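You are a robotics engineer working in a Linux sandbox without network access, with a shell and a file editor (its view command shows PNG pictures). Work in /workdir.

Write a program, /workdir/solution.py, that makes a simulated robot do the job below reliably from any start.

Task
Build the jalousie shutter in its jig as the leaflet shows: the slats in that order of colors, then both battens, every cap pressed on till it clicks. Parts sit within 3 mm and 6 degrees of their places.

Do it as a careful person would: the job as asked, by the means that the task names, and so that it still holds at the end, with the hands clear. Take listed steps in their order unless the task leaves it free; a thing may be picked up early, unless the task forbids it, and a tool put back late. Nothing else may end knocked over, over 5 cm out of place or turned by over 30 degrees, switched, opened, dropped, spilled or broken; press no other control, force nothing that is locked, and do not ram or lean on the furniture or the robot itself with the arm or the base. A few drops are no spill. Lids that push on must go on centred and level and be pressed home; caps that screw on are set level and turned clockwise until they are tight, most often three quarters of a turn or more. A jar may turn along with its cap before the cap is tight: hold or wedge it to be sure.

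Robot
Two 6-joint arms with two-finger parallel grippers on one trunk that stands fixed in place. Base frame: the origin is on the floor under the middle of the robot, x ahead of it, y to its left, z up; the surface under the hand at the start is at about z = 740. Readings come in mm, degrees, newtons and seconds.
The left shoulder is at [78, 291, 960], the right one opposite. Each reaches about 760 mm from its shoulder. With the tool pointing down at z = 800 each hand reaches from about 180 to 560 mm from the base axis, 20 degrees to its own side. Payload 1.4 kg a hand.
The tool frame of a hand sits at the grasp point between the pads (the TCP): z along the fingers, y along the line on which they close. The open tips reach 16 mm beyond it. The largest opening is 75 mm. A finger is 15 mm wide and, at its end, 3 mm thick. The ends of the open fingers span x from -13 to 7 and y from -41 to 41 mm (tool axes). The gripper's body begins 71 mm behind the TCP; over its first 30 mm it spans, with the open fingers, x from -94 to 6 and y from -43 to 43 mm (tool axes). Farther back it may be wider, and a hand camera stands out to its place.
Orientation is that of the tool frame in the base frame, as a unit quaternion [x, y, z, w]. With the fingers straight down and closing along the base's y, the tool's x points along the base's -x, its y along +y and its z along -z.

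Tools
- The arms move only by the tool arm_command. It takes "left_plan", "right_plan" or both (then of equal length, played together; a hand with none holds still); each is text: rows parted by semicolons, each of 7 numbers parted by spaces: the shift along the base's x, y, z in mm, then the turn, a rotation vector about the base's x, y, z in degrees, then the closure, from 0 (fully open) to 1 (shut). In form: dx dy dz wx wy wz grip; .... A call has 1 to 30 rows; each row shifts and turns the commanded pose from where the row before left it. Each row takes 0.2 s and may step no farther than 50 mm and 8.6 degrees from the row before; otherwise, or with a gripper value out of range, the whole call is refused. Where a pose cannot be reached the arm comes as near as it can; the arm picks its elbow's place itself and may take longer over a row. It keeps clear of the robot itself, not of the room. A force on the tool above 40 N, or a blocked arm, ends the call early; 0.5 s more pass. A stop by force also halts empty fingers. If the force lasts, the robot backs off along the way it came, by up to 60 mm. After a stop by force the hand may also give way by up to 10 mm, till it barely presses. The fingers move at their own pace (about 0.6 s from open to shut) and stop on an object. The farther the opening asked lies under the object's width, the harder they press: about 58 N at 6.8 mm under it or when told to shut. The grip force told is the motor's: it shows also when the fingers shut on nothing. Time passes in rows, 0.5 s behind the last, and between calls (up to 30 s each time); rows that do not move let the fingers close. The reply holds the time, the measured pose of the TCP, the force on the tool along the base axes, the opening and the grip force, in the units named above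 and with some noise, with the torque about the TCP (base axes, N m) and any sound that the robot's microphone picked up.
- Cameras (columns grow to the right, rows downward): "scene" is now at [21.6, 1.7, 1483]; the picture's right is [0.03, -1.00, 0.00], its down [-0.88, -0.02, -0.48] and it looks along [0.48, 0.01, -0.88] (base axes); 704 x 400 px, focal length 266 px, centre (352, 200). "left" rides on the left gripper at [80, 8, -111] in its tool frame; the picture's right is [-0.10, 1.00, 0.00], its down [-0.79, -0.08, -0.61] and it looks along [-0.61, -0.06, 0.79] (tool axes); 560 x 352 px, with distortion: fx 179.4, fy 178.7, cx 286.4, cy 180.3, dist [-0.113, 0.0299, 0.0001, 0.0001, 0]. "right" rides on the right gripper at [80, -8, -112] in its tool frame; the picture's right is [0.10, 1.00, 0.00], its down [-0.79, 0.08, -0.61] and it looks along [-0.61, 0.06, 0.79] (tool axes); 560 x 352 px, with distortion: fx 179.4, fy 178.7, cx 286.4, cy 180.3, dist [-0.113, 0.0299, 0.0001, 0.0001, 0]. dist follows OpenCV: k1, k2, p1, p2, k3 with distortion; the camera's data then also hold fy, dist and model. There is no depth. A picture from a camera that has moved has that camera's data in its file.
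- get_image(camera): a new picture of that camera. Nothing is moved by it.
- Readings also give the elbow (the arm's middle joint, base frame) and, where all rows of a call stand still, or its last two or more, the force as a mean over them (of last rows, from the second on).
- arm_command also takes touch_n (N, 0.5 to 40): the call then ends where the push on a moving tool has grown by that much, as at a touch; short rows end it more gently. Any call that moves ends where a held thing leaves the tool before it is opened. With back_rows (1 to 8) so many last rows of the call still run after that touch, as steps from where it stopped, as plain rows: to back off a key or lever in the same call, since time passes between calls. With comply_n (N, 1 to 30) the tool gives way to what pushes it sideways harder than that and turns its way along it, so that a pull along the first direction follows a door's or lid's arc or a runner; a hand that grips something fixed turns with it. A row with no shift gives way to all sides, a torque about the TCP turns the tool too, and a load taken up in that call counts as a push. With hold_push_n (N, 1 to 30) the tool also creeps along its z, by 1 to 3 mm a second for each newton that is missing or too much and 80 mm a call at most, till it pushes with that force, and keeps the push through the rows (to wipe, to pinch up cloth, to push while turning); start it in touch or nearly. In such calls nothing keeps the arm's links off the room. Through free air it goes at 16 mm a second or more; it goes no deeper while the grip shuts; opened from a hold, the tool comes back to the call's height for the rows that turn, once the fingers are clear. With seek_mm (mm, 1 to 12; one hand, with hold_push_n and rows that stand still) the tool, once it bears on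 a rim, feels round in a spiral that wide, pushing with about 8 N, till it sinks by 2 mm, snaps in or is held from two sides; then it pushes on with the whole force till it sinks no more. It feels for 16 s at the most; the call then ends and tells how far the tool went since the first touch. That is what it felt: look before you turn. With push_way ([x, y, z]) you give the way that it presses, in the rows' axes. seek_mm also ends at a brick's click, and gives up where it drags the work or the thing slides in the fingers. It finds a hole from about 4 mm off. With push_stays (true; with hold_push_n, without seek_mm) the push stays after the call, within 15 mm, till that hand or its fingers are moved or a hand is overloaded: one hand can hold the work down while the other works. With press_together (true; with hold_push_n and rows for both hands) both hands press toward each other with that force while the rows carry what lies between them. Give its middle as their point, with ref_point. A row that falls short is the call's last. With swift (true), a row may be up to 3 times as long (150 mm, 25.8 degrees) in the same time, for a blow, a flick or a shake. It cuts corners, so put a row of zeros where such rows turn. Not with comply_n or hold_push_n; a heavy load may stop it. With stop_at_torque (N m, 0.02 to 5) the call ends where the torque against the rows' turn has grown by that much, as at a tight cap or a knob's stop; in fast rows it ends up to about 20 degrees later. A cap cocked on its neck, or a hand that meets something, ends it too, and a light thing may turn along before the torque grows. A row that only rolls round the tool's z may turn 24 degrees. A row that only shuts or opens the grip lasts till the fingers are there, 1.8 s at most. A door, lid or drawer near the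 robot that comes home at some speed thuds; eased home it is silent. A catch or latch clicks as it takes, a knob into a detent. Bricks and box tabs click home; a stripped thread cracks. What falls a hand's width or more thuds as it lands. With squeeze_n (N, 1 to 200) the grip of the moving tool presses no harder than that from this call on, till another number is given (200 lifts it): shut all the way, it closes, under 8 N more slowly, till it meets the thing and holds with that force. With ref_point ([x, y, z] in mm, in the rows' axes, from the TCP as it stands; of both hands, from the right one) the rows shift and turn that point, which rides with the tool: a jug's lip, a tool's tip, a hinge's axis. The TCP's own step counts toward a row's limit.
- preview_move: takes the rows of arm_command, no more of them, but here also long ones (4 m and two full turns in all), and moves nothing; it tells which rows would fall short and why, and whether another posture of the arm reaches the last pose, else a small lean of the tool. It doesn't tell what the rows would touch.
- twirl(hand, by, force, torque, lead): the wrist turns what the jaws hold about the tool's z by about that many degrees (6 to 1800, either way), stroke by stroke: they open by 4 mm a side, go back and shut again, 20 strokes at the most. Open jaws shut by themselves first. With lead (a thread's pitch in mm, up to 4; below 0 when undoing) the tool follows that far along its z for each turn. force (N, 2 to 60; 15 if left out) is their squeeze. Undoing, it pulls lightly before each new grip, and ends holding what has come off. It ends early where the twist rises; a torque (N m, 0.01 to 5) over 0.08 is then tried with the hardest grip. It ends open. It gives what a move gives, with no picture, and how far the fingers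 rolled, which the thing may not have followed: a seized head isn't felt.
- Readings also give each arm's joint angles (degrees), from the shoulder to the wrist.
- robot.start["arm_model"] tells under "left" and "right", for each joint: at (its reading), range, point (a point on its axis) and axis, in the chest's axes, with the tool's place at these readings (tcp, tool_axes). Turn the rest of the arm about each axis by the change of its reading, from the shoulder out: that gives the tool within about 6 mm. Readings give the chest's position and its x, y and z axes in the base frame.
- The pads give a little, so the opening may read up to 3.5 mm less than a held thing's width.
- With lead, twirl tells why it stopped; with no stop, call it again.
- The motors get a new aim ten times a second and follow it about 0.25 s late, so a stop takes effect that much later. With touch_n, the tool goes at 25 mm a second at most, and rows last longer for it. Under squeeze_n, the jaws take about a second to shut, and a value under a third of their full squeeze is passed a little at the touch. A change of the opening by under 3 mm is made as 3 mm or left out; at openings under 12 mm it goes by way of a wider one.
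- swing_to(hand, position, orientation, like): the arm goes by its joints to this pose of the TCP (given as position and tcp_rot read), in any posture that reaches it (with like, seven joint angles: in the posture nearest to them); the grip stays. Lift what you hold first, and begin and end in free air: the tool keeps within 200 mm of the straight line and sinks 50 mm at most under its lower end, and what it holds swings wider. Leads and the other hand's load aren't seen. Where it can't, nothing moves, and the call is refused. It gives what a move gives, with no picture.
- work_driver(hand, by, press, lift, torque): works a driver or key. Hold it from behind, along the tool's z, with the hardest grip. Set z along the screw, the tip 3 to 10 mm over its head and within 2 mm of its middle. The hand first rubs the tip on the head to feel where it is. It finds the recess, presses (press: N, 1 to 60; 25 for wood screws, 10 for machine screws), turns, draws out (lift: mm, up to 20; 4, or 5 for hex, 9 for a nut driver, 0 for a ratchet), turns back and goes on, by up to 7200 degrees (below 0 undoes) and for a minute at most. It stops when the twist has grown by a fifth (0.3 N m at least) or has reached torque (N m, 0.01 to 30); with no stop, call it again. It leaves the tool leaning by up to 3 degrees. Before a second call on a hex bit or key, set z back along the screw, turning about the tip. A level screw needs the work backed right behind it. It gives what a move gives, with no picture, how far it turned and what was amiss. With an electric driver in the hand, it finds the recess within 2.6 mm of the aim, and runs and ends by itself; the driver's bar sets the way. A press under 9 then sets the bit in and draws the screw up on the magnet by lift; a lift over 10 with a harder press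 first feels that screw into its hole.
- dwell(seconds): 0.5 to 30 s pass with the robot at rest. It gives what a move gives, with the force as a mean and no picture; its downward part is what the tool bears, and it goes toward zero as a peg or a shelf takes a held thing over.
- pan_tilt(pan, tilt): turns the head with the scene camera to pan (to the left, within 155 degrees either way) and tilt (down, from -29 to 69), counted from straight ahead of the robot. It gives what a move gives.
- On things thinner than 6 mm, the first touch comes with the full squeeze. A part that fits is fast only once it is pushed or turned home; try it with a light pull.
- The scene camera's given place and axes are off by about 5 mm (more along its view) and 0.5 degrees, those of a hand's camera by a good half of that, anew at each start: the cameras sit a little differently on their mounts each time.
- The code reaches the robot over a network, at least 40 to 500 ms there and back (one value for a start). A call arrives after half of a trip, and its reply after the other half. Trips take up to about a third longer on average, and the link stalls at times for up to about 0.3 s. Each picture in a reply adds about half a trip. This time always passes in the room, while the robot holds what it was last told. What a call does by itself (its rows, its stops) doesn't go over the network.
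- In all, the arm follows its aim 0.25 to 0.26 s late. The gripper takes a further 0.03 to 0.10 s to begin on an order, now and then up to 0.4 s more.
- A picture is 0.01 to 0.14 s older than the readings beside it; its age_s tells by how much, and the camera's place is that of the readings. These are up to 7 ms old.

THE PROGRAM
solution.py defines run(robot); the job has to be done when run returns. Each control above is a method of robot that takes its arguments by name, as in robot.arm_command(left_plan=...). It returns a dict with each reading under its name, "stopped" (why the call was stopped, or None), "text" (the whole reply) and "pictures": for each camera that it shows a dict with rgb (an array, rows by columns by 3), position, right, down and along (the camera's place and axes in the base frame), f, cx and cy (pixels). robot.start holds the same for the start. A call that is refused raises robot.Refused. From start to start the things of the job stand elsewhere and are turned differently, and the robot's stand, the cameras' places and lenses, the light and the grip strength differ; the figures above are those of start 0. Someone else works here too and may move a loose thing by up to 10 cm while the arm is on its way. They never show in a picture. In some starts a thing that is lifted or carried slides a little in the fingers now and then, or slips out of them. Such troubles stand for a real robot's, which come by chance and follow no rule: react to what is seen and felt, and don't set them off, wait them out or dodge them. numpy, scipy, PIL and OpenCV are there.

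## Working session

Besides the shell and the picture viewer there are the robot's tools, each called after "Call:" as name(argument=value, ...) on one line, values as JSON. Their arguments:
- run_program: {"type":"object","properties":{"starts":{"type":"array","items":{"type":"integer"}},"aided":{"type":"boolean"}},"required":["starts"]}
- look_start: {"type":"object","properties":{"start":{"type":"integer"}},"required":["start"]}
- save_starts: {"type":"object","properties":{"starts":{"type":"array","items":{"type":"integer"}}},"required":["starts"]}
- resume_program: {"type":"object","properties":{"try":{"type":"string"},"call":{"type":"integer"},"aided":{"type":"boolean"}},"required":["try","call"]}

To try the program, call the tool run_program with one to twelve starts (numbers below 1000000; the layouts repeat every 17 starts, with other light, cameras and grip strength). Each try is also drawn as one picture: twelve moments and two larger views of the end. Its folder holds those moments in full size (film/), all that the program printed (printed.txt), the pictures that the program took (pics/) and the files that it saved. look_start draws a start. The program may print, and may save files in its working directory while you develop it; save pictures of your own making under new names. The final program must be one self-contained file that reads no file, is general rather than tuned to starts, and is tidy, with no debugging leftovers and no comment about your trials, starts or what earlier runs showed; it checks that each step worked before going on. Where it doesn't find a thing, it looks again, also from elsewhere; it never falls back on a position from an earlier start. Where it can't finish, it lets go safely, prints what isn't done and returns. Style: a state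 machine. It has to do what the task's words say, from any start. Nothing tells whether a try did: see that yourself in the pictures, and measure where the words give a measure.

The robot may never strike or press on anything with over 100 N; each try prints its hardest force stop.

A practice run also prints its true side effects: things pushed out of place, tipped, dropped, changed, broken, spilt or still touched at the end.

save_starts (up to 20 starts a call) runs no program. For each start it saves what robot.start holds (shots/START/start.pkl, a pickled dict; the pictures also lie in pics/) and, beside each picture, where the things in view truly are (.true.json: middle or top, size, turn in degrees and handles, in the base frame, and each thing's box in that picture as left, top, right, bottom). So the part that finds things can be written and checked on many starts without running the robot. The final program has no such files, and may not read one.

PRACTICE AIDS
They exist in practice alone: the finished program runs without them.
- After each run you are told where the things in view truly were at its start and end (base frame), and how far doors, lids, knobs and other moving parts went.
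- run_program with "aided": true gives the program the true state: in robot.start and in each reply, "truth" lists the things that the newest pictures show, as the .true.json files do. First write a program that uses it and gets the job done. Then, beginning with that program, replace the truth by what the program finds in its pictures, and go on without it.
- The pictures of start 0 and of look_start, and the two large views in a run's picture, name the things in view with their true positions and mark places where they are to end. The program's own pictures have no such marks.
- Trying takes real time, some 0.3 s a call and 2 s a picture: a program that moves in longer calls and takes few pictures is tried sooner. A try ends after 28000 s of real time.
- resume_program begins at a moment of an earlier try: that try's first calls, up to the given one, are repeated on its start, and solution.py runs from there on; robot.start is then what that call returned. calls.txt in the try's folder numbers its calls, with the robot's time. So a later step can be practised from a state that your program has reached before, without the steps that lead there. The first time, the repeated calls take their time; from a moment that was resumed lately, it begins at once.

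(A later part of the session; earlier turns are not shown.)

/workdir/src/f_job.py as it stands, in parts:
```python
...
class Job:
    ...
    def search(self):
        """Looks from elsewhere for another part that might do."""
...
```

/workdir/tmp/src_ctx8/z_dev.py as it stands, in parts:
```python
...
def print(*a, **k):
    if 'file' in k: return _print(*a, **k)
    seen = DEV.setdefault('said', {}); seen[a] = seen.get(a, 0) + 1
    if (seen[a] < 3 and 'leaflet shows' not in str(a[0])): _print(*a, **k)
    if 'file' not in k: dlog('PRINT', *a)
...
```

Call:
resume_program(try="027_start106", call=377, aided=true)

```text
start 106: the program ran to its end; ended at 1369 s after 215 calls; force stops 0; side effects: jal cap3 is still touched; picture: runs/028_start106/film.png
truly, at the start (base frame, mm): blue slat middle [423.0, 427.0, 771.0], turned -127.0 degrees; yellow slat middle [520.0, 554.0, 771.0], turned -127.0 degrees; red slat middle [447.0, 458.0, 771.0], turned -127.0 degrees; yellow slat middle [398.0, 395.0, 771.0], turned -127.0 degrees; blue slat middle [496.0, 522.0, 771.0], turned -127.0 degrees; red slat middle [471.0, 490.0, 771.0], turned -127.0 degrees; green batten middle [382.0, -308.0, 744.0], turned -178.0 degrees; green batten middle [429.0, -130.0, 744.0], turned 179.0 degrees; brass dome cap middle [628.0, -338.0, 747.0], turned -180.0 degrees; brass dome cap middle [751.0, -140.0, 747.0], turned -138.0 degrees; brass dome cap middle [574.0, -197.0, 747.0], turned -137.0 degrees; brass dome cap middle [375.0, -9.0, 747.0], turned 62.0 degrees; shutter frame middle [595.0, 130.0, 773.0], turned -90.0 degrees; slat holder middle [459.0, 474.0, 751.0], turned -127.0 degrees
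truly, at the end (base frame, mm): blue slat middle [594.0, 77.0, 765.0], turned -90.0 degrees; yellow slat middle [595.0, 112.0, 765.0], turned -90.0 degrees; red slat middle [595.0, 41.0, 765.0], turned -90.0 degrees; yellow slat middle [594.0, 185.0, 765.0], turned -90.0 degrees; blue slat middle [595.0, 221.0, 765.0], turned -90.0 degrees; red slat middle [594.0, 149.0, 765.0], turned -90.0 degrees; green batten middle [513.0, 130.0, 792.0], turned -90.0 degrees; green batten middle [678.0, 130.0, 792.0], turned -90.0 degrees; brass dome cap middle [628.0, -338.0, 747.0], turned -180.0 degrees; brass dome cap middle [751.0, -140.0, 747.0], turned -138.0 degrees; brass dome cap middle [574.0, -197.0, 747.0], turned -137.0 degrees; brass dome cap middle [676.0, 20.0, 820.0], turned 130.0 degrees; shutter frame middle [595.0, 130.0, 773.0], turned -90.0 degrees; leaflet middle [854.0, 261.0, 873.0], turned -84.0 degrees
0 [0. 0.] 2.6 [ 0.5 -0.   7. ] F6 | 3.1 7 | 3.4 7 | 4.0 8 | 5.1 9 
1 [-0.9  0.8] 0.9 [-0.5 -0.   4. ] F4 
2 [ 0.1 -1.2] 2.4 [ 0.5 -1.   7. ] F7 | 0.7 4 
3 [0.7 1. ] 1.9 [-0.5 -0.   6. ] F3 
4 [-1.8 -0.3] 3.2 [-0.5 -1.   7. ] F4 | 3.3 6 | 2.2 5 | 3.2 6 | 3.1 6 
5 [ 1.5 -1. ] 0.2 [ 0.5 -0.   3. ] F3 
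6 [-0.5  1.7] 2.6 [-0.5 -0.   6. ] F3 | 3.5 6 | 2.6 5 | 3.3 6 | 2.8 5 
7 [-0.8 -1.6] 3.3 [-0.5 -0.   7. ] F5 | 1.8 5 
8 [2.3 0.8] 4.2 [ 1.5 -0.   8. ] F6 | 5.1 8 | 5.4 9 | 5.1 8 | 1.3 4 
9 [-2.2  0.9] 3.9 [-0.5 -0.   7. ] F4 | 4.6 7 | 4.4 7 | 3.8 7 | 4.4 8 
10 [ 0.6 -1.4] 3.1 [ 0.5 -1.   7. ] F6 | 6.1 10 | 4.0 7 | 4.1 7 | 5.3 9 
11 [0.5 1.4] 2.9 [ 1.5 -0.   7. ] F6 | 2.4 5 | 4.2 7 | 1.9 4 
12 [-0. -0.] 1.0 [ 0.5 -0.   4. ] F3 
13 [ 0. -0.] 0.4 [ 0.5 -0.   3. ] F2 
real 1824 s, robot 1368 s, calls 592
```

```bash
cd /workdir; python3 - <<'EOF'
import re
L=[re.sub(r' +',' ',l).replace('[ ','[') for l in open('runs/028_start106/dev.txt')]
st=loc=None; n=0
for l in L:
    m=re.search(r'settled \w+ \[(.*?)\]',l)
    if m: st=m[1].split()[:3]
    m=re.search(r'truth err \[(.*?)\]',l)
    if m: loc=m[1]
    m=re.search(r'line end \w+ \[(.*?)\]',l)
    if m:
        n+=1
        if n%2: print(n//2,'err',loc,'| settled',st,'| end',m[1].split()[:3])
EOF
```

```text
0 err 0.6 0.2 -0.3 | settled ['-0.19', '-0.6', '0.79'] | end ['0.5', '0.31', '2.6']
1 err 0.6 -0. 0.1 | settled ['0.6', '0.26', '0.02'] | end ['1.5', '-1.4', '0.88']
2 err 0.6 -0.2 -0.2 | settled ['-0.27', '-0.15', '0.59'] | end ['1.12', '0.47', '2.39']
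3 err 1.5 -0.2 0.4 | settled ['0.52', '-0.36', '0.25'] | end ['-0.07', '-1.14', '1.94']
4 err 1.5 -0.7 0.1 | settled ['0.13', '-0.01', '1.02'] | end ['2.06', '-1.18', '3.17']
5 err 2. -0.3 0.7 | settled ['-0.24', '0.15', '0.51'] | end ['-0.26', '-0.01', '0.22']
6 err 1.3 -0.2 0.6 | settled ['-0.44', '0.37', '-1.06'] | end ['1.38', '-1.2', '2.58']
7 err 1.7 -1.1 0.2 | settled ['-0.44', '0.32', '-0.41'] | end ['1.86', '-0.05', '3.33']
8 err 2. -0.9 0.9 | settled ['-0.04', '0.65', '-0.91'] | end ['1.29', '-0.86', '4.24']
9 err 2.1 -0.2 0.8 | settled ['0.49', '-0.23', '0.31'] | end ['3.02', '-1.11', '3.85']
10 err 1.5 -0.9 0.1 | settled ['0.36', '0.14', '0.08'] | end ['1.56', '0.16', '3.06']
11 err 1.5 -0.5 0.8 | settled ['-0.05', '-0.58', '0.44'] | end ['1.96', '-0.76', '2.91']
12 err 2.1 -0. 0.1 | settled ['0.31', '-0.19', '0.93'] | end ['1.27', '-0.56', '0.96']
13 err 1.9 -1.1 0.8 | settled ['-0.41', '-0.24', '0.33'] | end ['2.1', '-0.45', '0.36']
```

```bash
cd /workdir; wc src/*.py; cat src/f_job.py
```

```text
   292   1547  11830 src/a_geo.py
   279   1840  15220 src/b_see.py
    67    223   3685 src/base0.py
   387   2287  19483 src/c_kin.py
   159    957   8686 src/d_survey.py
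   469   3291  28357 src/e_plan.py
   682   3379  32018 src/f_job.py
   165   1078   9120 src/z_dev.py
  2500  14602 128399 total


# ---------------------------------------------------------------- looking, travelling and gripping

HEAD_TURNS = ((0.0, 52.0), (-25.0, 60.0), (25.0, 60.0))
PRESSES = (10.0, 17.0, 24.0, 30.0, 36.0)
HARD_TO_GET = 3.5


class Crew:
    """The head and the two arms at work on the bench."""

    def __init__(self, robot):
        self.link, self.chance = Link(robot), np.random.default_rng(1)
        self.arms = [Arm(self.link, 'left'), Arm(self.link, 'right')]
        self.bench, self.planner, self.oriented = None, None, {}

    def other(self, arm):
        return self.arms[arm is self.arms[0]]

    def things(self):
        return self.bench.things() + [arm.part for arm in self.arms if arm.part]

    def overview(self, pan, tilt):
        if norm(np.array(self.link.readings['head pan, tilt']) - (pan, tilt)) > 1:
            self.link.call('pan_tilt', pan=pan, tilt=tilt)
        picture = self.link.picture('scene')
        robot = [thing for arm in self.arms for thing in arm.body() + [arm.part] if thing]
        return View(Lens(picture), camera_pose(picture), robot, picture['rgb'])

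    def take_stock(self):
        """Finds the loose parts anew with the head's camera."""
        view = self.overview(*HEAD_TURNS[0])
        self.bench.steady(view)
        self.bench.loose = []
        self.bench.take_stock(view)

    def view(self, arm, rgb):
        pose = arm.calibration.camera(arm.joints, arm.sense)
        return View(arm.lens, pose, arm.body()[:3] + self.other(arm).body(), rgb)

    def orient(self, arm, rgb):
        """Corrects an arm's calibration by what its camera shows of the frame; tells whether it could."""
        view, things = self.view(arm, rgb), self.things()
        pairs, doubt = [(view, mark) for mark in self.bench.landmarks()], arm.calibration.doubt(arm.joints, arm.sense)
        if sum(len(Edges(view, thing, things).points) for _, thing in pairs) < 25:
            return False
        lost = blur(view, pairs, things, doubt) > 5
        if lost:
            turn_to_frame(view, self.bench.frame, things, 8)
            doubt = doubt / 4
        fit = best_fit(view, pairs, things, doubt, 0.8, 30 if lost else 4)
        if fit.count < 20 or fit.share < (0.72 if lost else 0.45):
            return False
        arm.learn(fit)
        return True

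    def look(self, arm):
        rgb = arm.snap()
        if arm.order is not self.oriented.get(arm) and self.orient(arm, rgb):
            self.oriented[arm] = arm.order
        return self.view(arm, rgb)

    def go(self, arm, goals, wanted=15):
        """Takes an arm to the first of these angles that it can get to."""
        for goal in goals:
            route = self.planner.route(arm, goal, wanted)
            if route is not None:
                return arm.sweep_through(route)
        raise Trouble(f'the {arm.name} arm finds no free way')

    def go_to(self, arm, pose):
        angles, slack = arm.calibration.solve(pose)
        if slack < 0:
            raise Trouble(f'the {arm.name} arm cannot reach its pose')
        self.go(arm, [angles])

    def park(self, arm):
        if norm(arm.aim - PARKED) > 25:
            self.go(arm, [PARKED, *PARKED + 20 * unit(self.chance.normal(size=(12, 6)))])
        arm.opening = arm.opening if arm.part else FULL_OPENING

    def park_both(self):
        with contextlib.suppress(Trouble):
            self.park(self.arms[0])
        for arm in reversed(self.arms):
            self.park(arm)

    def calibrate(self, arm):
        """Looks at the frame from several sides, to find how the camera sits and how the joints err."""
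        arm.calibration = Calibration(arm.side)
        arm.restart()
        middle, shots = self.bench.frame.place() + (0, 0, 30), []
        spots = self.planner.viewpoints(arm, middle, (220, 400), 47, self.planner.obstacles(arm), 150)
        while len(spots) and len(shots) < 7:
            seen = np.array([shot[0] for shot in shots] or [spots.mean(0)])
            novelty = norm((spots[:, None] - seen) * (2, 1.5, 1, 1, 1, 0.6)).min(1)
            index = novelty.argmax() if shots else novelty.argmin()
            route, spots = self.planner.route(arm, spots[index], 40), np.delete(spots, index, 0)
            if route is not None:
                arm.sweep_through(route)
                rgb = arm.snap()
                shots.append((arm.joints, arm.sense, rgb))
        self.go(arm, [PARKED], 40)
        parked = arm.snap(), arm.joints, arm.sense
        arm.calibration.find_mount(arm.lens, [shot[2] for shot in shots] + [parked[0]])
        for _ in range(2):
            missed = []
            for arm.joints, arm.sense, rgb in shots:
                arm.calibration.travel(np.full(6, 90.0))
                if not self.orient(arm, rgb):
                    missed.append((arm.joints, arm.sense, rgb))
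            shots = missed
        arm.calibration.travel(np.full(6, 90.0))
        arm.joints, arm.sense = parked[1:]
        arm.aim = arm.turning_point = arm.angles()
        if len(shots) > 2:
            raise Trouble(f'the {arm.name} camera does not find the frame')

    def locate(self, part, views, covariances, enough=0.8):
        """Fits a part to these views within ever wider bounds; tells whether they show it, and leaves it if not."""
        start, best = part.pose, None
        for rank, covariance in enumerate(covariances):
            if best is None or best.merit < enough:
                part.pose = start
                fit = best_fit(part, [(view, part) for view in views], self.things(), covariance, 0.8, 8 + 10 * rank)
                best = fit if best is None or (fit.merit > best.merit + 0.04 and fit.surprise < 3.5) else best
        seen = best.count >= 8 and best.share >= 0.55
        part.pose = best.pose if seen else start
        return seen

    def look_around(self, part, arms):
        """Views of a resting part, each by one of these arms and from another side."""
        views, known = [], 0.0
        for arm in arms:
            self.park(self.other(arm))
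            self.go(arm, self.planner.lookouts(arm, part, [], self.other(arm).body(), known))
            views.append(self.look(arm))
            known = known + self.planner.insight(arm, arm.aim, FULL_OPENING, part, [])
        return views

    def in_sight(self, part, view):
        return len(Edges(view, part, self.things()).points) >= 12

    def spot(self, part, view, *sizes):
        """Finds a resting part again, by about these sizes from where it was; its holder moves with it."""
        start = part.pose
        if not self.locate(part, [view], [spread(part, (size, size, 1, 0.3, 0.3, 0.4 * size)) for size in sizes], 0.6):
            return False
        if isinstance(part, Slat) and part.stands():
            for thing in self.bench.holders + self.bench.loose:
                if isinstance(thing, Holder) or (isinstance(thing, Slat) and thing.stands() and thing is not part):
                    thing.pose = part.pose @ inverse(start) @ thing.pose
        return True

    def close_on(self, arm, part, grip, way):
        """Brings a hand that stands off along a way onto a part, and shuts it."""
        arm.settle(part.pose @ grip.poses[0], way)
        width = arm.set_jaws(0.0)
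        if not -4.5 < width - grip.widths[0] < 2.5:
            arm.set_jaws(grip.widths[0] + GAPE)
            raise Trouble(f'the grip missed the part and shut to {width:.0f} mm')
        arm.part, arm.grip, arm.width = part, grip.poses[0], grip.widths[0]

    @staticmethod
    def let_go(arm, length=WITHDRAWAL):
        """Opens a hand a little and draws it straight back."""
        arm.part, arm.haven = None, None
        arm.set_jaws(arm.width + LET_GO)
        arm.width = 0.0
        arm.line(arm.tool() @ shift(z=-length), 6)

    @staticmethod
    def draw_back(arm):
        """Takes a hand back to where its close work began, with its part if it still holds one."""
        if not arm.holds():
            arm.part, arm.width = None, 0.0
            if arm.opening == 0:
                arm.set_jaws(arm.reading('grip_width') + LET_GO)
        haven, arm.haven = arm.haven, None
        if haven is not None and gap(arm.tool(), haven)[0] > 5:
            arm.line(haven, 5)

    def bear_down(self, arm, way, forces):
        """Pushes harder step by step until something clicks; sliding off or an overload ends it, too."""
        start = arm.tool()
        with contextlib.suppress(Trouble):
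            for force in forces:
                if not self.link.clicked and norm(np.cross(difference(start, arm.tool())[:3], way)) < force / 3:
                    arm.follow([arm.aim], push=force * way)
            arm.follow([arm.aim])

    def put_down(self, arm, tool):
        """Lowers a hand to a pose at which what it holds rests on the table, and lets go."""
        self.go_to(arm, shift(z=25.0) @ tool)
        arm.settle(shift(z=8.0) @ tool, UPRIGHT, 2.0)
        arm.line(shift(z=-2.0) @ tool, 2)
        self.bench.loose.append(arm.part)
        self.let_go(arm)

    def measure(self, arm, cameras, size):
        """Finds with these arms' cameras how a part, which may have slid by about `size`, sits in the fingers."""
        views, part, pad = [self.look(each) for each in cameras], arm.part, arm.tool() @ shift(*PAD)
        bounds = ((size, 1.2, 1.5 * size), (6, 3, 9), (12, 6, 18))
        if isinstance(part, Cap):
            bounds = ((size, 1.2, 0.6 * size), (2.5, 2, 6))
            for view in views:
                self.sight_on(view, min(self.bench.pins, key=lambda pin: norm(pin.place() - part.place())))
        covariances = [spread(part, (slide, 0.8, slide, roll, swivel, roll), pad) for slide, roll, swivel in bounds]
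        if arm not in cameras:
            covariances = [each + spread(part, (size,) * 3 + (0.5,) * 3) for each in covariances]
        if not self.locate(part, views, covariances, 0.55 if isinstance(part, Cap) else 0.8):
            raise Trouble('the part is not seen in the hand')
        arm.grip = inverse(part.pose) @ arm.tool()

    def sight_on(self, view, pin):
        """Turns a view a little, so that it shows a pin just where it is."""
        start = view.pose
        fit = best_fit(view, [(view, pin)], self.things(), spread(view, (0.01,) * 3 + (0.45, 0.45, 0.01)), 0.8, 10)
        if fit.count < 5 or fit.share < 0.55:
            view.pose = start

    def refine(self, arm, watcher, size):
        """Makes a small correction to a held part's pose, if a hand's camera shows the part well enough."""
        if self.locate(arm.part, [self.look(watcher)], [spread(arm.part, (size,) * 3 + (0.3 * size,) * 3)]):
            arm.grip = inverse(arm.part.pose) @ arm.tool()

    def outlooks(self):
        """Yields views of the bench from elsewhere: with the head turned, then from the hands."""
        for pan, tilt in HEAD_TURNS[1:]:
            view = self.overview(pan, tilt)
            self.bench.steady(view)
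            yield view
        for arm in self.arms:
            for x, y in grid((700, 550, 350), (100, 400)):
                spot = np.array([x, -arm.side * y, TABLE])
                angles = self.planner.viewpoints(arm, spot, (250, 380), 30, self.planner.obstacles(arm), 40)
                eyes = (arm.calibration.frames(angles)[:, 6] @ arm.calibration.mount)[:, :3, 3]
                self.go(arm, np.vstack([angles[np.argsort(norm((eyes - spot)[:, :2]))], PARKED]))
                yield self.look(arm)
            self.park(arm)


# ---------------------------------------------------------------- the job

class Job:
    """The state machine: each state is a method that returns the next state.

    find_bench > calibrate > read_leaflet, and then for each berth:
    survey > choose > (examine) > pick > carry > present > align > insert or press > check.
    carry may lead through rake, hand_over or set_down, and check through inspect and push_home.
    A step that fails leads to recover, and too many failures at one berth to give_up.
    """
    SETBACKS, ROUNDS = 15, 25

    def __init__(self, robot):
        self.crew = Crew(robot)
        self.calibrated, self.votes, self.todo, self.stranded = [], 0.0, None, []
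        self.part = self.arm = self.grip = self.berth = self.target = self.aimed = None
        self.stroke = self.swap = None
        self.setbacks = self.rounds = self.tries = self.entries = self.rakes = 0
        self.state = self.find_bench

    def run(self):
        while self.state:
            self.step()

    def step(self):
        try:
            self.state = self.state()
        except (Trouble, ValueError, cv2.error) as trouble:
            self.state = self.setback(trouble, self.recover)

    def setback(self, what, remedy):
        print(f'{self.state.__name__}: {what}')
        self.setbacks += 1
        return remedy if self.setbacks <= self.SETBACKS else self.give_up

    def replan(self):
        crew = self.crew
        crew.planner = Planner(crew.arms, crew.bench, crew.chance, 0.15 * self.setbacks)

    def find_bench(self):
        crew = self.crew
        for arm in crew.arms:
            arm.sweep_through([PARKED])
        view = crew.overview(*HEAD_TURNS[self.setbacks % len(HEAD_TURNS)])
        crew.bench = Bench(view)
        crew.bench.take_stock(view)
        self.votes = crew.bench.read_order(view)
        self.replan()
        return self.calibrate

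    def calibrate(self):
        for arm in self.crew.arms:
            if arm not in self.calibrated:
                self.crew.calibrate(arm)
                self.calibrated.append(arm)
        return self.read_leaflet

    def read_leaflet(self):
        crew, bench, leaflet = self.crew, self.crew.bench, self.crew.bench.leaflet
        panel = carry(leaflet.pose, np.array([[0.0, -155.0, 65.0]]))[0]
        arm = crew.arms[(int(panel[Y] < 0) + self.setbacks) % 2]
        angles = crew.planner.viewpoints(arm, panel, (230, 380), 30, crew.planner.obstacles(arm), 60)
        eyes = (arm.calibration.frames(angles)[:, 6] @ arm.calibration.mount)[:, :3, 3]
        crew.go(arm, angles[np.argsort(norm(eyes - (panel - 230 * leaflet.pose[:3, X])))])
        view = crew.look(arm)
        best_fit(leaflet, [(view, leaflet)], crew.things(), spread(leaflet, (3, 3, 2, 0.3, 0.5, 0.7)), 0.7, 8)
        self.votes = self.votes + 2 * bench.read_order(view)
        order = [SLAT_COLOURS[index] for index in self.votes.argmax(1)]
        if sorted(order) != sorted(SLAT_COLOURS * 2):
            raise Trouble('the order of the colours is not clear')
        print('the leaflet shows, from the right:', ', '.join(order))
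        self.todo, self.setbacks = berths(bench.frame, order), 0
        return self.survey
< truncated lines 327-372 >
...f'no grip brings a part to {self.berth.name}', self.search)
        self.part, self.arm, self.grip = choice
        return self.examine if self.berth.kind is Cap else self.pick

    def examine(self):
        """Looks at the chosen cap from two sides; one that has fallen over is first set upright."""
        crew, cap = self.crew, self.part
        self.arm.opening = FULL_OPENING
        views = crew.look_around(cap, [self.arm] * 2)
        crew.spot(cap, views[-1], 3.0, 8.0)
        find_attitude(cap, views, crew.things())
        self.find(views[-1], 1.5, 5.0)
        if not cap.stands():
            errand = crew.planner.errand([cap])
            if errand is None:
                raise Trouble('the fallen cap cannot be gripped')
            self.berth, self.part, self.arm, self.grip = errand
        return self.pick

    def find(self, view, *sizes):
        """Finds the chosen part again in a view that should show it."""
        if self.crew.in_sight(self.part, view) and not self.crew.spot(self.part, view, *sizes):
            self.crew.bench.mirages.append(self.part.place())
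            raise Trouble('the part is not where it was seen')

    def pick(self):
        crew, arm, part = self.crew, self.arm, self.part
        crew.park(crew.other(arm))
        arm.opening, crew.link.clicked = FULL_OPENING, False
        self.tries = self.entries = self.rakes = 0
        crew.go_to(arm, shift(z=STAND_OFF + 10) @ self.best_turn())
        view = crew.look(arm)
        self.find(view, 3.0, 8.0)
        for thing in crew.bench.loose:
            if thing is not part and not isinstance(thing, Slat) and norm(thing.place() - part.place()) < 220:
                crew.spot(thing, view, 2.5)
        tool = self.best_turn()
        arm.opening = min(self.grip.widths[0] + GAPE, FULL_OPENING)
        crew.go_to(arm, shift(z=STAND_OFF - 10) @ tool)
        arm.settle(shift(z=18.0) @ tool, UPRIGHT, 3.0)
        self.find(crew.look(arm), 1.5, 5.0)
        crew.close_on(arm, part, self.grip, UPRIGHT)
        crew.bench.loose.remove(part)
        arm.line(shift(z=STAND_OFF) @ arm.tool(), 6)
        arm.haven = None
        return self.carry

    def best_turn(self):
        """Takes the part as turned by the symmetry that suits the chosen grip best, and gives the tool's pose."""
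        costs = self.crew.planner.picking(self.arm, self.part, self.grip)[0]
        if not np.isfinite(costs.min()):
            raise Trouble('the part cannot be gripped as planned')
        self.part.pose = self.part.pose @ SYMMETRIES[type(self.part)][costs.argmin()]
        return self.part.pose @ self.grip.poses[0]

    def held(self):
        return Grips(self.arm.grip, self.arm.width, 0.0)

    def carry(self):
        """Decides how the held part goes on."""
        arm, planner = self.arm, self.crew.planner
        if self.berth is not self.todo[0]:
            return self.set_down
        self.stranded = [cap for cap in self.stranded if self.rakes < 4 and planner.fetching(cap) > HARD_TO_GET]
        for cap in self.stranded:
            strokes = list(planner.raking(arm, cap, self.part, self.held(), 1))
            if strokes:
                self.stroke = (cap, *min(strokes, key=lambda stroke: stroke[0])[2:])
                return self.rake
        self.stranded = []
        direct, weary = planner.placing(arm, self.berth, self.held()).min(), self.tries >= 3
        if self.berth.kind is Cap:
            return self.present if np.isfinite(direct) and not weary else self.relay
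        self.swap = None if direct < 5 and not weary else planner.hand_over(arm, self.berth, 1)
        if np.isfinite(direct) and (self.swap is None or (direct < self.swap[0] + 1 and not weary)):
            return self.present
        self.swap = self.swap or planner.hand_over(arm, self.berth, 2)
        if self.swap is None:
            return self.setback('the part cannot be passed on', self.put_aside if self.setbacks % 3 == 2 else self.carry)
        return self.hand_over

    def rake(self):
        """Draws a cap nearer with the side of the held batten."""
        crew, arm, (cap, end, stroke) = self.crew, self.arm, self.stroke
        start, drawn = shift(*-stroke) @ end, shift(*stroke - RUN_UP * unit(stroke))
        self.rakes += 1
        crew.go_to(arm, shift(z=STAND_OFF) @ start @ arm.grip)
        crew.refine(arm, arm, 2.0)
        arm.settle(start @ arm.grip, UPRIGHT, 4.0)
        arm.haven = None
        arm.line(end @ arm.grip, 4)
        arm.line(shift(*-12 * unit(stroke)) @ end @ arm.grip, 4)
        arm.line(shift(z=STAND_OFF) @ arm.tool(), 6)
        arm.haven, cap.pose = None, drawn @ cap.pose
        crew.park_both()
        crew.take_stock()
        self.stranded = self.stock('brass')
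        return self.carry

    def hand_over(self):
        crew, giver, taker, part = self.crew, self.arm, self.crew.other(self.arm), self.part
        _, grip, meeting = self.swap
        crew.park(taker)
        crew.go_to(giver, meeting @ giver.grip)
        crew.go(taker, crew.planner.lookouts(taker, part, giver.body(), giver.body()))
        crew.measure(giver, [taker], 3.0)
        if not crew.planner.can_meet(giver, grip, part.pose, 2):
            raise Trouble('the part does not sit in the hand as planned')
        crew.go_to(taker, part.pose @ grip.poses[0] @ shift(z=-STAND_OFF - 15))
        for back, size in ((STAND_OFF + 15, 3.0), (24, 1.5)):
            tool = part.pose @ grip.poses[0]
            taker.settle(tool @ shift(z=-back), tool[:3, Z], 3.0)
            crew.refine(giver, taker, size)
            taker.opening = grip.widths[0] + GAPE
        crew.close_on(taker, part, grip, tool[:3, Z])
        self.arm, taker.haven, self.tries, self.entries = taker, None, 0, 0
        crew.let_go(giver, STAND_OFF + 15)
        crew.park(giver)
        return self.carry

    def relay(self):
        """Chooses a spot on the table from which the held cap can be taken anew."""
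        planner = self.crew.planner
        costs = {spot: cost + planner.placing(self.arm, spot, self.held()).min()
                 for spot, cost in planner.relays(self.berth)}
        if not np.isfinite(min(costs.values(), default=np.inf)):
            return self.put_aside
        self.berth = min(costs, key=costs.get)
        return self.set_down

    def set_down(self):
        crew, arm = self.crew, self.arm
        crew.park(crew.other(arm))
        costs = crew.planner.placing(arm, self.berth, self.held())[0, :, 0]
        if not np.isfinite(costs.min()):
            return self.put_aside
        crew.put_down(arm, self.berth.targets[costs.argmin()] @ arm.grip)
        return self.survey

    def put_aside(self):
        """Puts a part down wherever it can be, to take it anew."""
        self.crew.park(self.crew.other(self.arm))
        self.crew.put_down(self.arm, self.crew.planner.resting(self.arm))
        return self.survey

    def present(self):
        """Holds the part before its berth, and brings the other hand's camera to watch."""
        crew, arm, berth, watcher = self.crew, self.arm, self.berth, self.crew.other(self.arm)
        self.tries += 1
        self.target = berth.targets[crew.planner.placing(arm, berth, self.held())[0].min(1).argmin()]
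        lengths = berth.entry + 3, berth.entry + 25, self.release()
        poses = np.array([berth.short_of(self.target, length) for length in lengths])
        crew.park(watcher)
        crew.go_to(arm, poses[1] @ arm.grip)
        crew.go(watcher, crew.planner.watching(arm, poses))
        crew.measure(arm, [watcher, arm], 2.5)
        self.release()
        return self.align

    def release(self):
        """How far from home the part is best let go, as it now sits in the hand."""
        costs = self.crew.planner.placing(self.arm, self.berth, self.held())[0]
        costs = costs[gap(self.berth.targets, self.target)[1].argmin()]
        if not np.isfinite(costs.min()):
            raise Trouble('the hand has no room with the part as it sits')
        return self.berth.releases[costs.argmin()]

    def align(self):
        """Lines the part up just before its berth; after a blocked entry it aims a little to one side."""
        crew, arm, berth = self.crew, self.arm, self.berth
        aside = berth.home[:3, :3] @ turn(Z, 137.5 * self.entries)[:3, Y] * 0.8 * np.sqrt(self.entries)
        poised = shift(*aside) @ berth.short_of(self.target, berth.entry + 3)
        arm.settle(poised @ arm.grip, berth.way, 0.9)
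        for _ in range(3):
            crew.measure(arm, [crew.other(arm), arm], 1.0)
            self.release()
            miss = berth.aside(self.part.pose, poised)
            if miss > 0.7 or abs(berth.behind(self.part.pose, poised)) > 2.5:
                arm.settle(poised @ arm.grip, berth.way, 0.5)
            if miss < 1.2:
                break
        self.entries += 1
        self.aimed = shift(*aside) @ self.target
        return self.press if berth.kind is Cap else self.insert

    def insert(self):
        crew, arm, berth = self.crew, self.arm, self.berth
        for length in berth.stops:
            arm.line(berth.short_of(self.aimed, length) @ arm.grip, 1.5)
            if arm.lag(berth.way) > 6.5:
                raise Trouble(f'{berth.name} does not go in')
        if not self.has_entered():
            self.swing_in()
            if not self.has_entered():
                raise Trouble(f'{berth.name} has not gone in at both ends')
        arm.line(berth.short_of(self.target, self.release()) @ arm.grip, 3)
        crew.let_go(arm)
        return self.check

    def has_entered(self):
        self.crew.measure(self.arm, [self.crew.other(self.arm), self.arm], 1.5)
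        return self.berth.behind(self.part.pose, self.target) < 0.82 * self.berth.entry

    def swing_in(self):
        """Swings the part to and fro about its deeper end, so that the other end finds its way in."""
        ends = carry(self.part.pose, grid((-0.72, 0.72), (0,), (0,)) * self.part.SOLID.extent)
        pivot = shift(*ends[(ends @ self.berth.way).argmax()])
        tool = inverse(pivot) @ self.berth.short_of(self.target, self.berth.stops[-1]) @ self.arm.grip
        for angle in (2.0, -2.0, 0.0):
            self.arm.line(moved(pivot, np.r_[0, 0, 0, angle * self.berth.way]) @ tool, 1.0)

    def press(self):
        """Lowers the cap, nudges it on if it has caught on the edge of its pin, and presses till it clicks."""
        crew, arm, berth = self.crew, self.arm, self.berth
        arm.line(self.aimed @ arm.grip, 1.0)
        if arm.lag(berth.way) > 4.2:
            crew.bear_down(arm, berth.way, PRESSES[:1])
            if not crew.link.clicked and (arm.lag(berth.way) > 4.2 or not self.has_entered()):
                raise Trouble(f'{berth.name} does not go over its pin')
        crew.bear_down(arm, berth.way, PRESSES)
        if not crew.link.clicked or berth.behind(self.part.pose, self.target) > 6:
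            crew.link.clicked = False
            raise Trouble(f'{berth.name} does not click')
        self.accept()
        crew.let_go(arm)
        return self.survey

    def accept(self):
        """Counts the part as fitted."""
        self.part.pose, self.target, self.setbacks, self.rounds = self.berth.home, None, 0, 0
        self.crew.bench.add_fitted(self.part)
        self.todo.pop(0)

    def find_in_berth(self, views):
        """Finds the part on its way into its berth; tells whether it is there."""
        part, berth, fits = self.part, self.berth, []
        pairs = [(view, part) for view in views]
        for share in (0.0, 0.15, 0.4, 0.7):
            part.pose = berth.short_of(self.target, share * berth.entry)
            covariance = spread(part, (1, 1, 2.5, 1, 1.5, 1), part.pose)
            fits.append(best_fit(part, pairs, self.crew.things(), covariance, 0.75, 4))
            if fits[-1].share > 0.75:
                break
        fit = max(fits, key=lambda fit: fit.count * fit.share)
        part.pose = fit.pose
        return fit.count > 12 and fit.share > 0.45 and berth.aside(part.pose, self.target) < 5

    def is_home(self):
        if self.berth.kind is Cap:
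            return self.crew.link.clicked
        return self.berth.behind(self.part.pose, self.target) < 2.5

    def check(self):
        if not (self.find_in_berth([self.crew.look(arm) for arm in self.crew.arms]) and self.is_home()):
            return self.inspect
        self.accept()
        return self.survey

    def inspect(self):
        """Looks at the berth again, from each side, with the hands out of the way."""
        self.crew.park_both()
        self.part.pose = self.target
        views = self.crew.look_around(self.part, self.crew.arms)
        self.crew.park_both()
        if not self.find_in_berth(views):
            self.target = None
            raise Trouble(f'{self.berth.name} is not in its place')
        if not self.is_home():
            return self.setback(f'{self.berth.name} is not home', self.push_home)
        self.accept()
        return self.survey

    def push_home(self):
        """Pushes, with shut fingers, the end of the part that is farthest from home."""
        crew, berth, part = self.crew, self.berth, self.part
        ends = grid((0.0,) if berth.kind is Cap else (-0.5, 0.0, 0.5), (0,), (1,)) * berth.kind.SOLID.extent
        ends = carry(inverse(self.target) @ berth.home, ends)
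        points, homes = carry(part.pose, ends), carry(self.target, ends)
        lags = (homes - points) @ berth.way
        end = lags.argmax() if np.ptp(lags) > 1.5 else len(ends) // 2
        self.arm, tool = crew.planner.poking(part, homes[end], berth.way, lags[end] + 20)
        self.arm.opening = 0.0
        crew.go_to(self.arm, berth.short_of(tool, lags[end] + 20))
        crew.look(self.arm)
        self.arm.settle(berth.short_of(tool, lags[end] + 4), berth.way)
        self.arm.line(tool, 1.5)
        crew.bear_down(self.arm, berth.way, PRESSES if berth.kind is Cap else PRESSES[:1])
        self.arm.line(self.arm.haven, 5)
        return self.inspect

    def recover(self):
        crew = self.crew
        for arm in sorted(crew.arms, key=Arm.holds):
            crew.draw_back(arm)
        if crew.bench is None:
            return self.find_bench
        self.replan()
        if self.todo is None:
            return self.calibrate
        if self.arm and self.arm.part:
            return self.carry
        return self.survey if self.target is None else self.inspect

    def give_up(self):
        crew = self.crew
        for arm in crew.arms * 2:
            with contextlib.suppress(Trouble, ValueError):
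                crew.draw_back(arm)
                if arm.part:
                    crew.put_down(arm, crew.planner.resting(arm))
                if crew.planner:
                    crew.park(arm)
        print('not done:', ', '.join(berth.name for berth in self.todo) if self.todo else 'the shutter')

    @staticmethod
    def finish():
        print('the shutter is built')


def run(robot):
    Job(robot).run()
```

```bash
cd /workdir; sed -n 325,375p src/f_job.py
```

```text
        crew.take_stock()
        return self.search if self.lacking() else self.choose

    def lacking(self):
        """The colour of a part that is wanted now and not in sight; all caps are looked for before the battens go on."""
        if not self.stock(self.berth.colour):
            return self.berth.colour
        return 'brass' if self.berth.kind is Batten and len(self.stock('brass')) < len(PINS) and self.setbacks < 3 else None

    def stock(self, colour):
        """The loose parts of a colour: as many as are still needed, and less clear ones after setbacks."""
        needed = sum(berth.colour == colour for berth in self.todo) + self.setbacks // 2
        return [part for part in self.crew.bench.loose if part.colour == colour][:needed]

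    def search(self):
        """Looks from elsewhere for another part that might do."""
        bench, colour = self.crew.bench, self.lacking() or self.berth.colour
        known, bench.mirages = self.stock(colour), bench.mirages[-1:] if self.setbacks % 2 else []
        for view in self.crew.outlooks():
            bench.take_stock(view)
            if self.stock(colour) != known:
                return self.choose
        raise Trouble(f'a {colour} part is not in sight')

    def choose(self):
        """Chooses a part and a grip. Caps that would be hard to get later are brought nearer before the battens go on."""
        self.replan()
        planner, parts = self.crew.planner, self.stock(self.berth.colour)
        caps = self.stock('brass') if self.berth.kind is Batten else []
        self.stranded = [cap for cap in caps if planner.fetching(cap) > HARD_TO_GET]
        errand = planner.errand(self.stranded, 12.0 if self.setbacks < 3 else 3.0)
        choice = None if errand or not self.stranded else planner.rake_grip(parts, self.stranded)
        errand = errand or (None if choice else planner.errand(self.stranded))
        if errand:
            self.berth, *choice = errand
        choice = choice or planner.first_grip(parts, self.berth)
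        if choice is None:
            return self.setback(f'no grip brings a part to {self.berth.name}', self.search)
        self.part, self.arm, self.grip = choice
        return self.examine if self.berth.kind is Cap else self.pick

    def examine(self):
        """Looks at the chosen cap from two sides; one that has fallen over is first set upright."""
        crew, cap = self.crew, self.part
        self.arm.opening = FULL_OPENING
        views = crew.look_around(cap, [self.arm] * 2)
        crew.spot(cap, views[-1], 3.0, 8.0)
        find_attitude(cap, views, crew.things())
        self.find(views[-1], 1.5, 5.0)
        if not cap.stands():
            errand = crew.planner.errand([cap])
```

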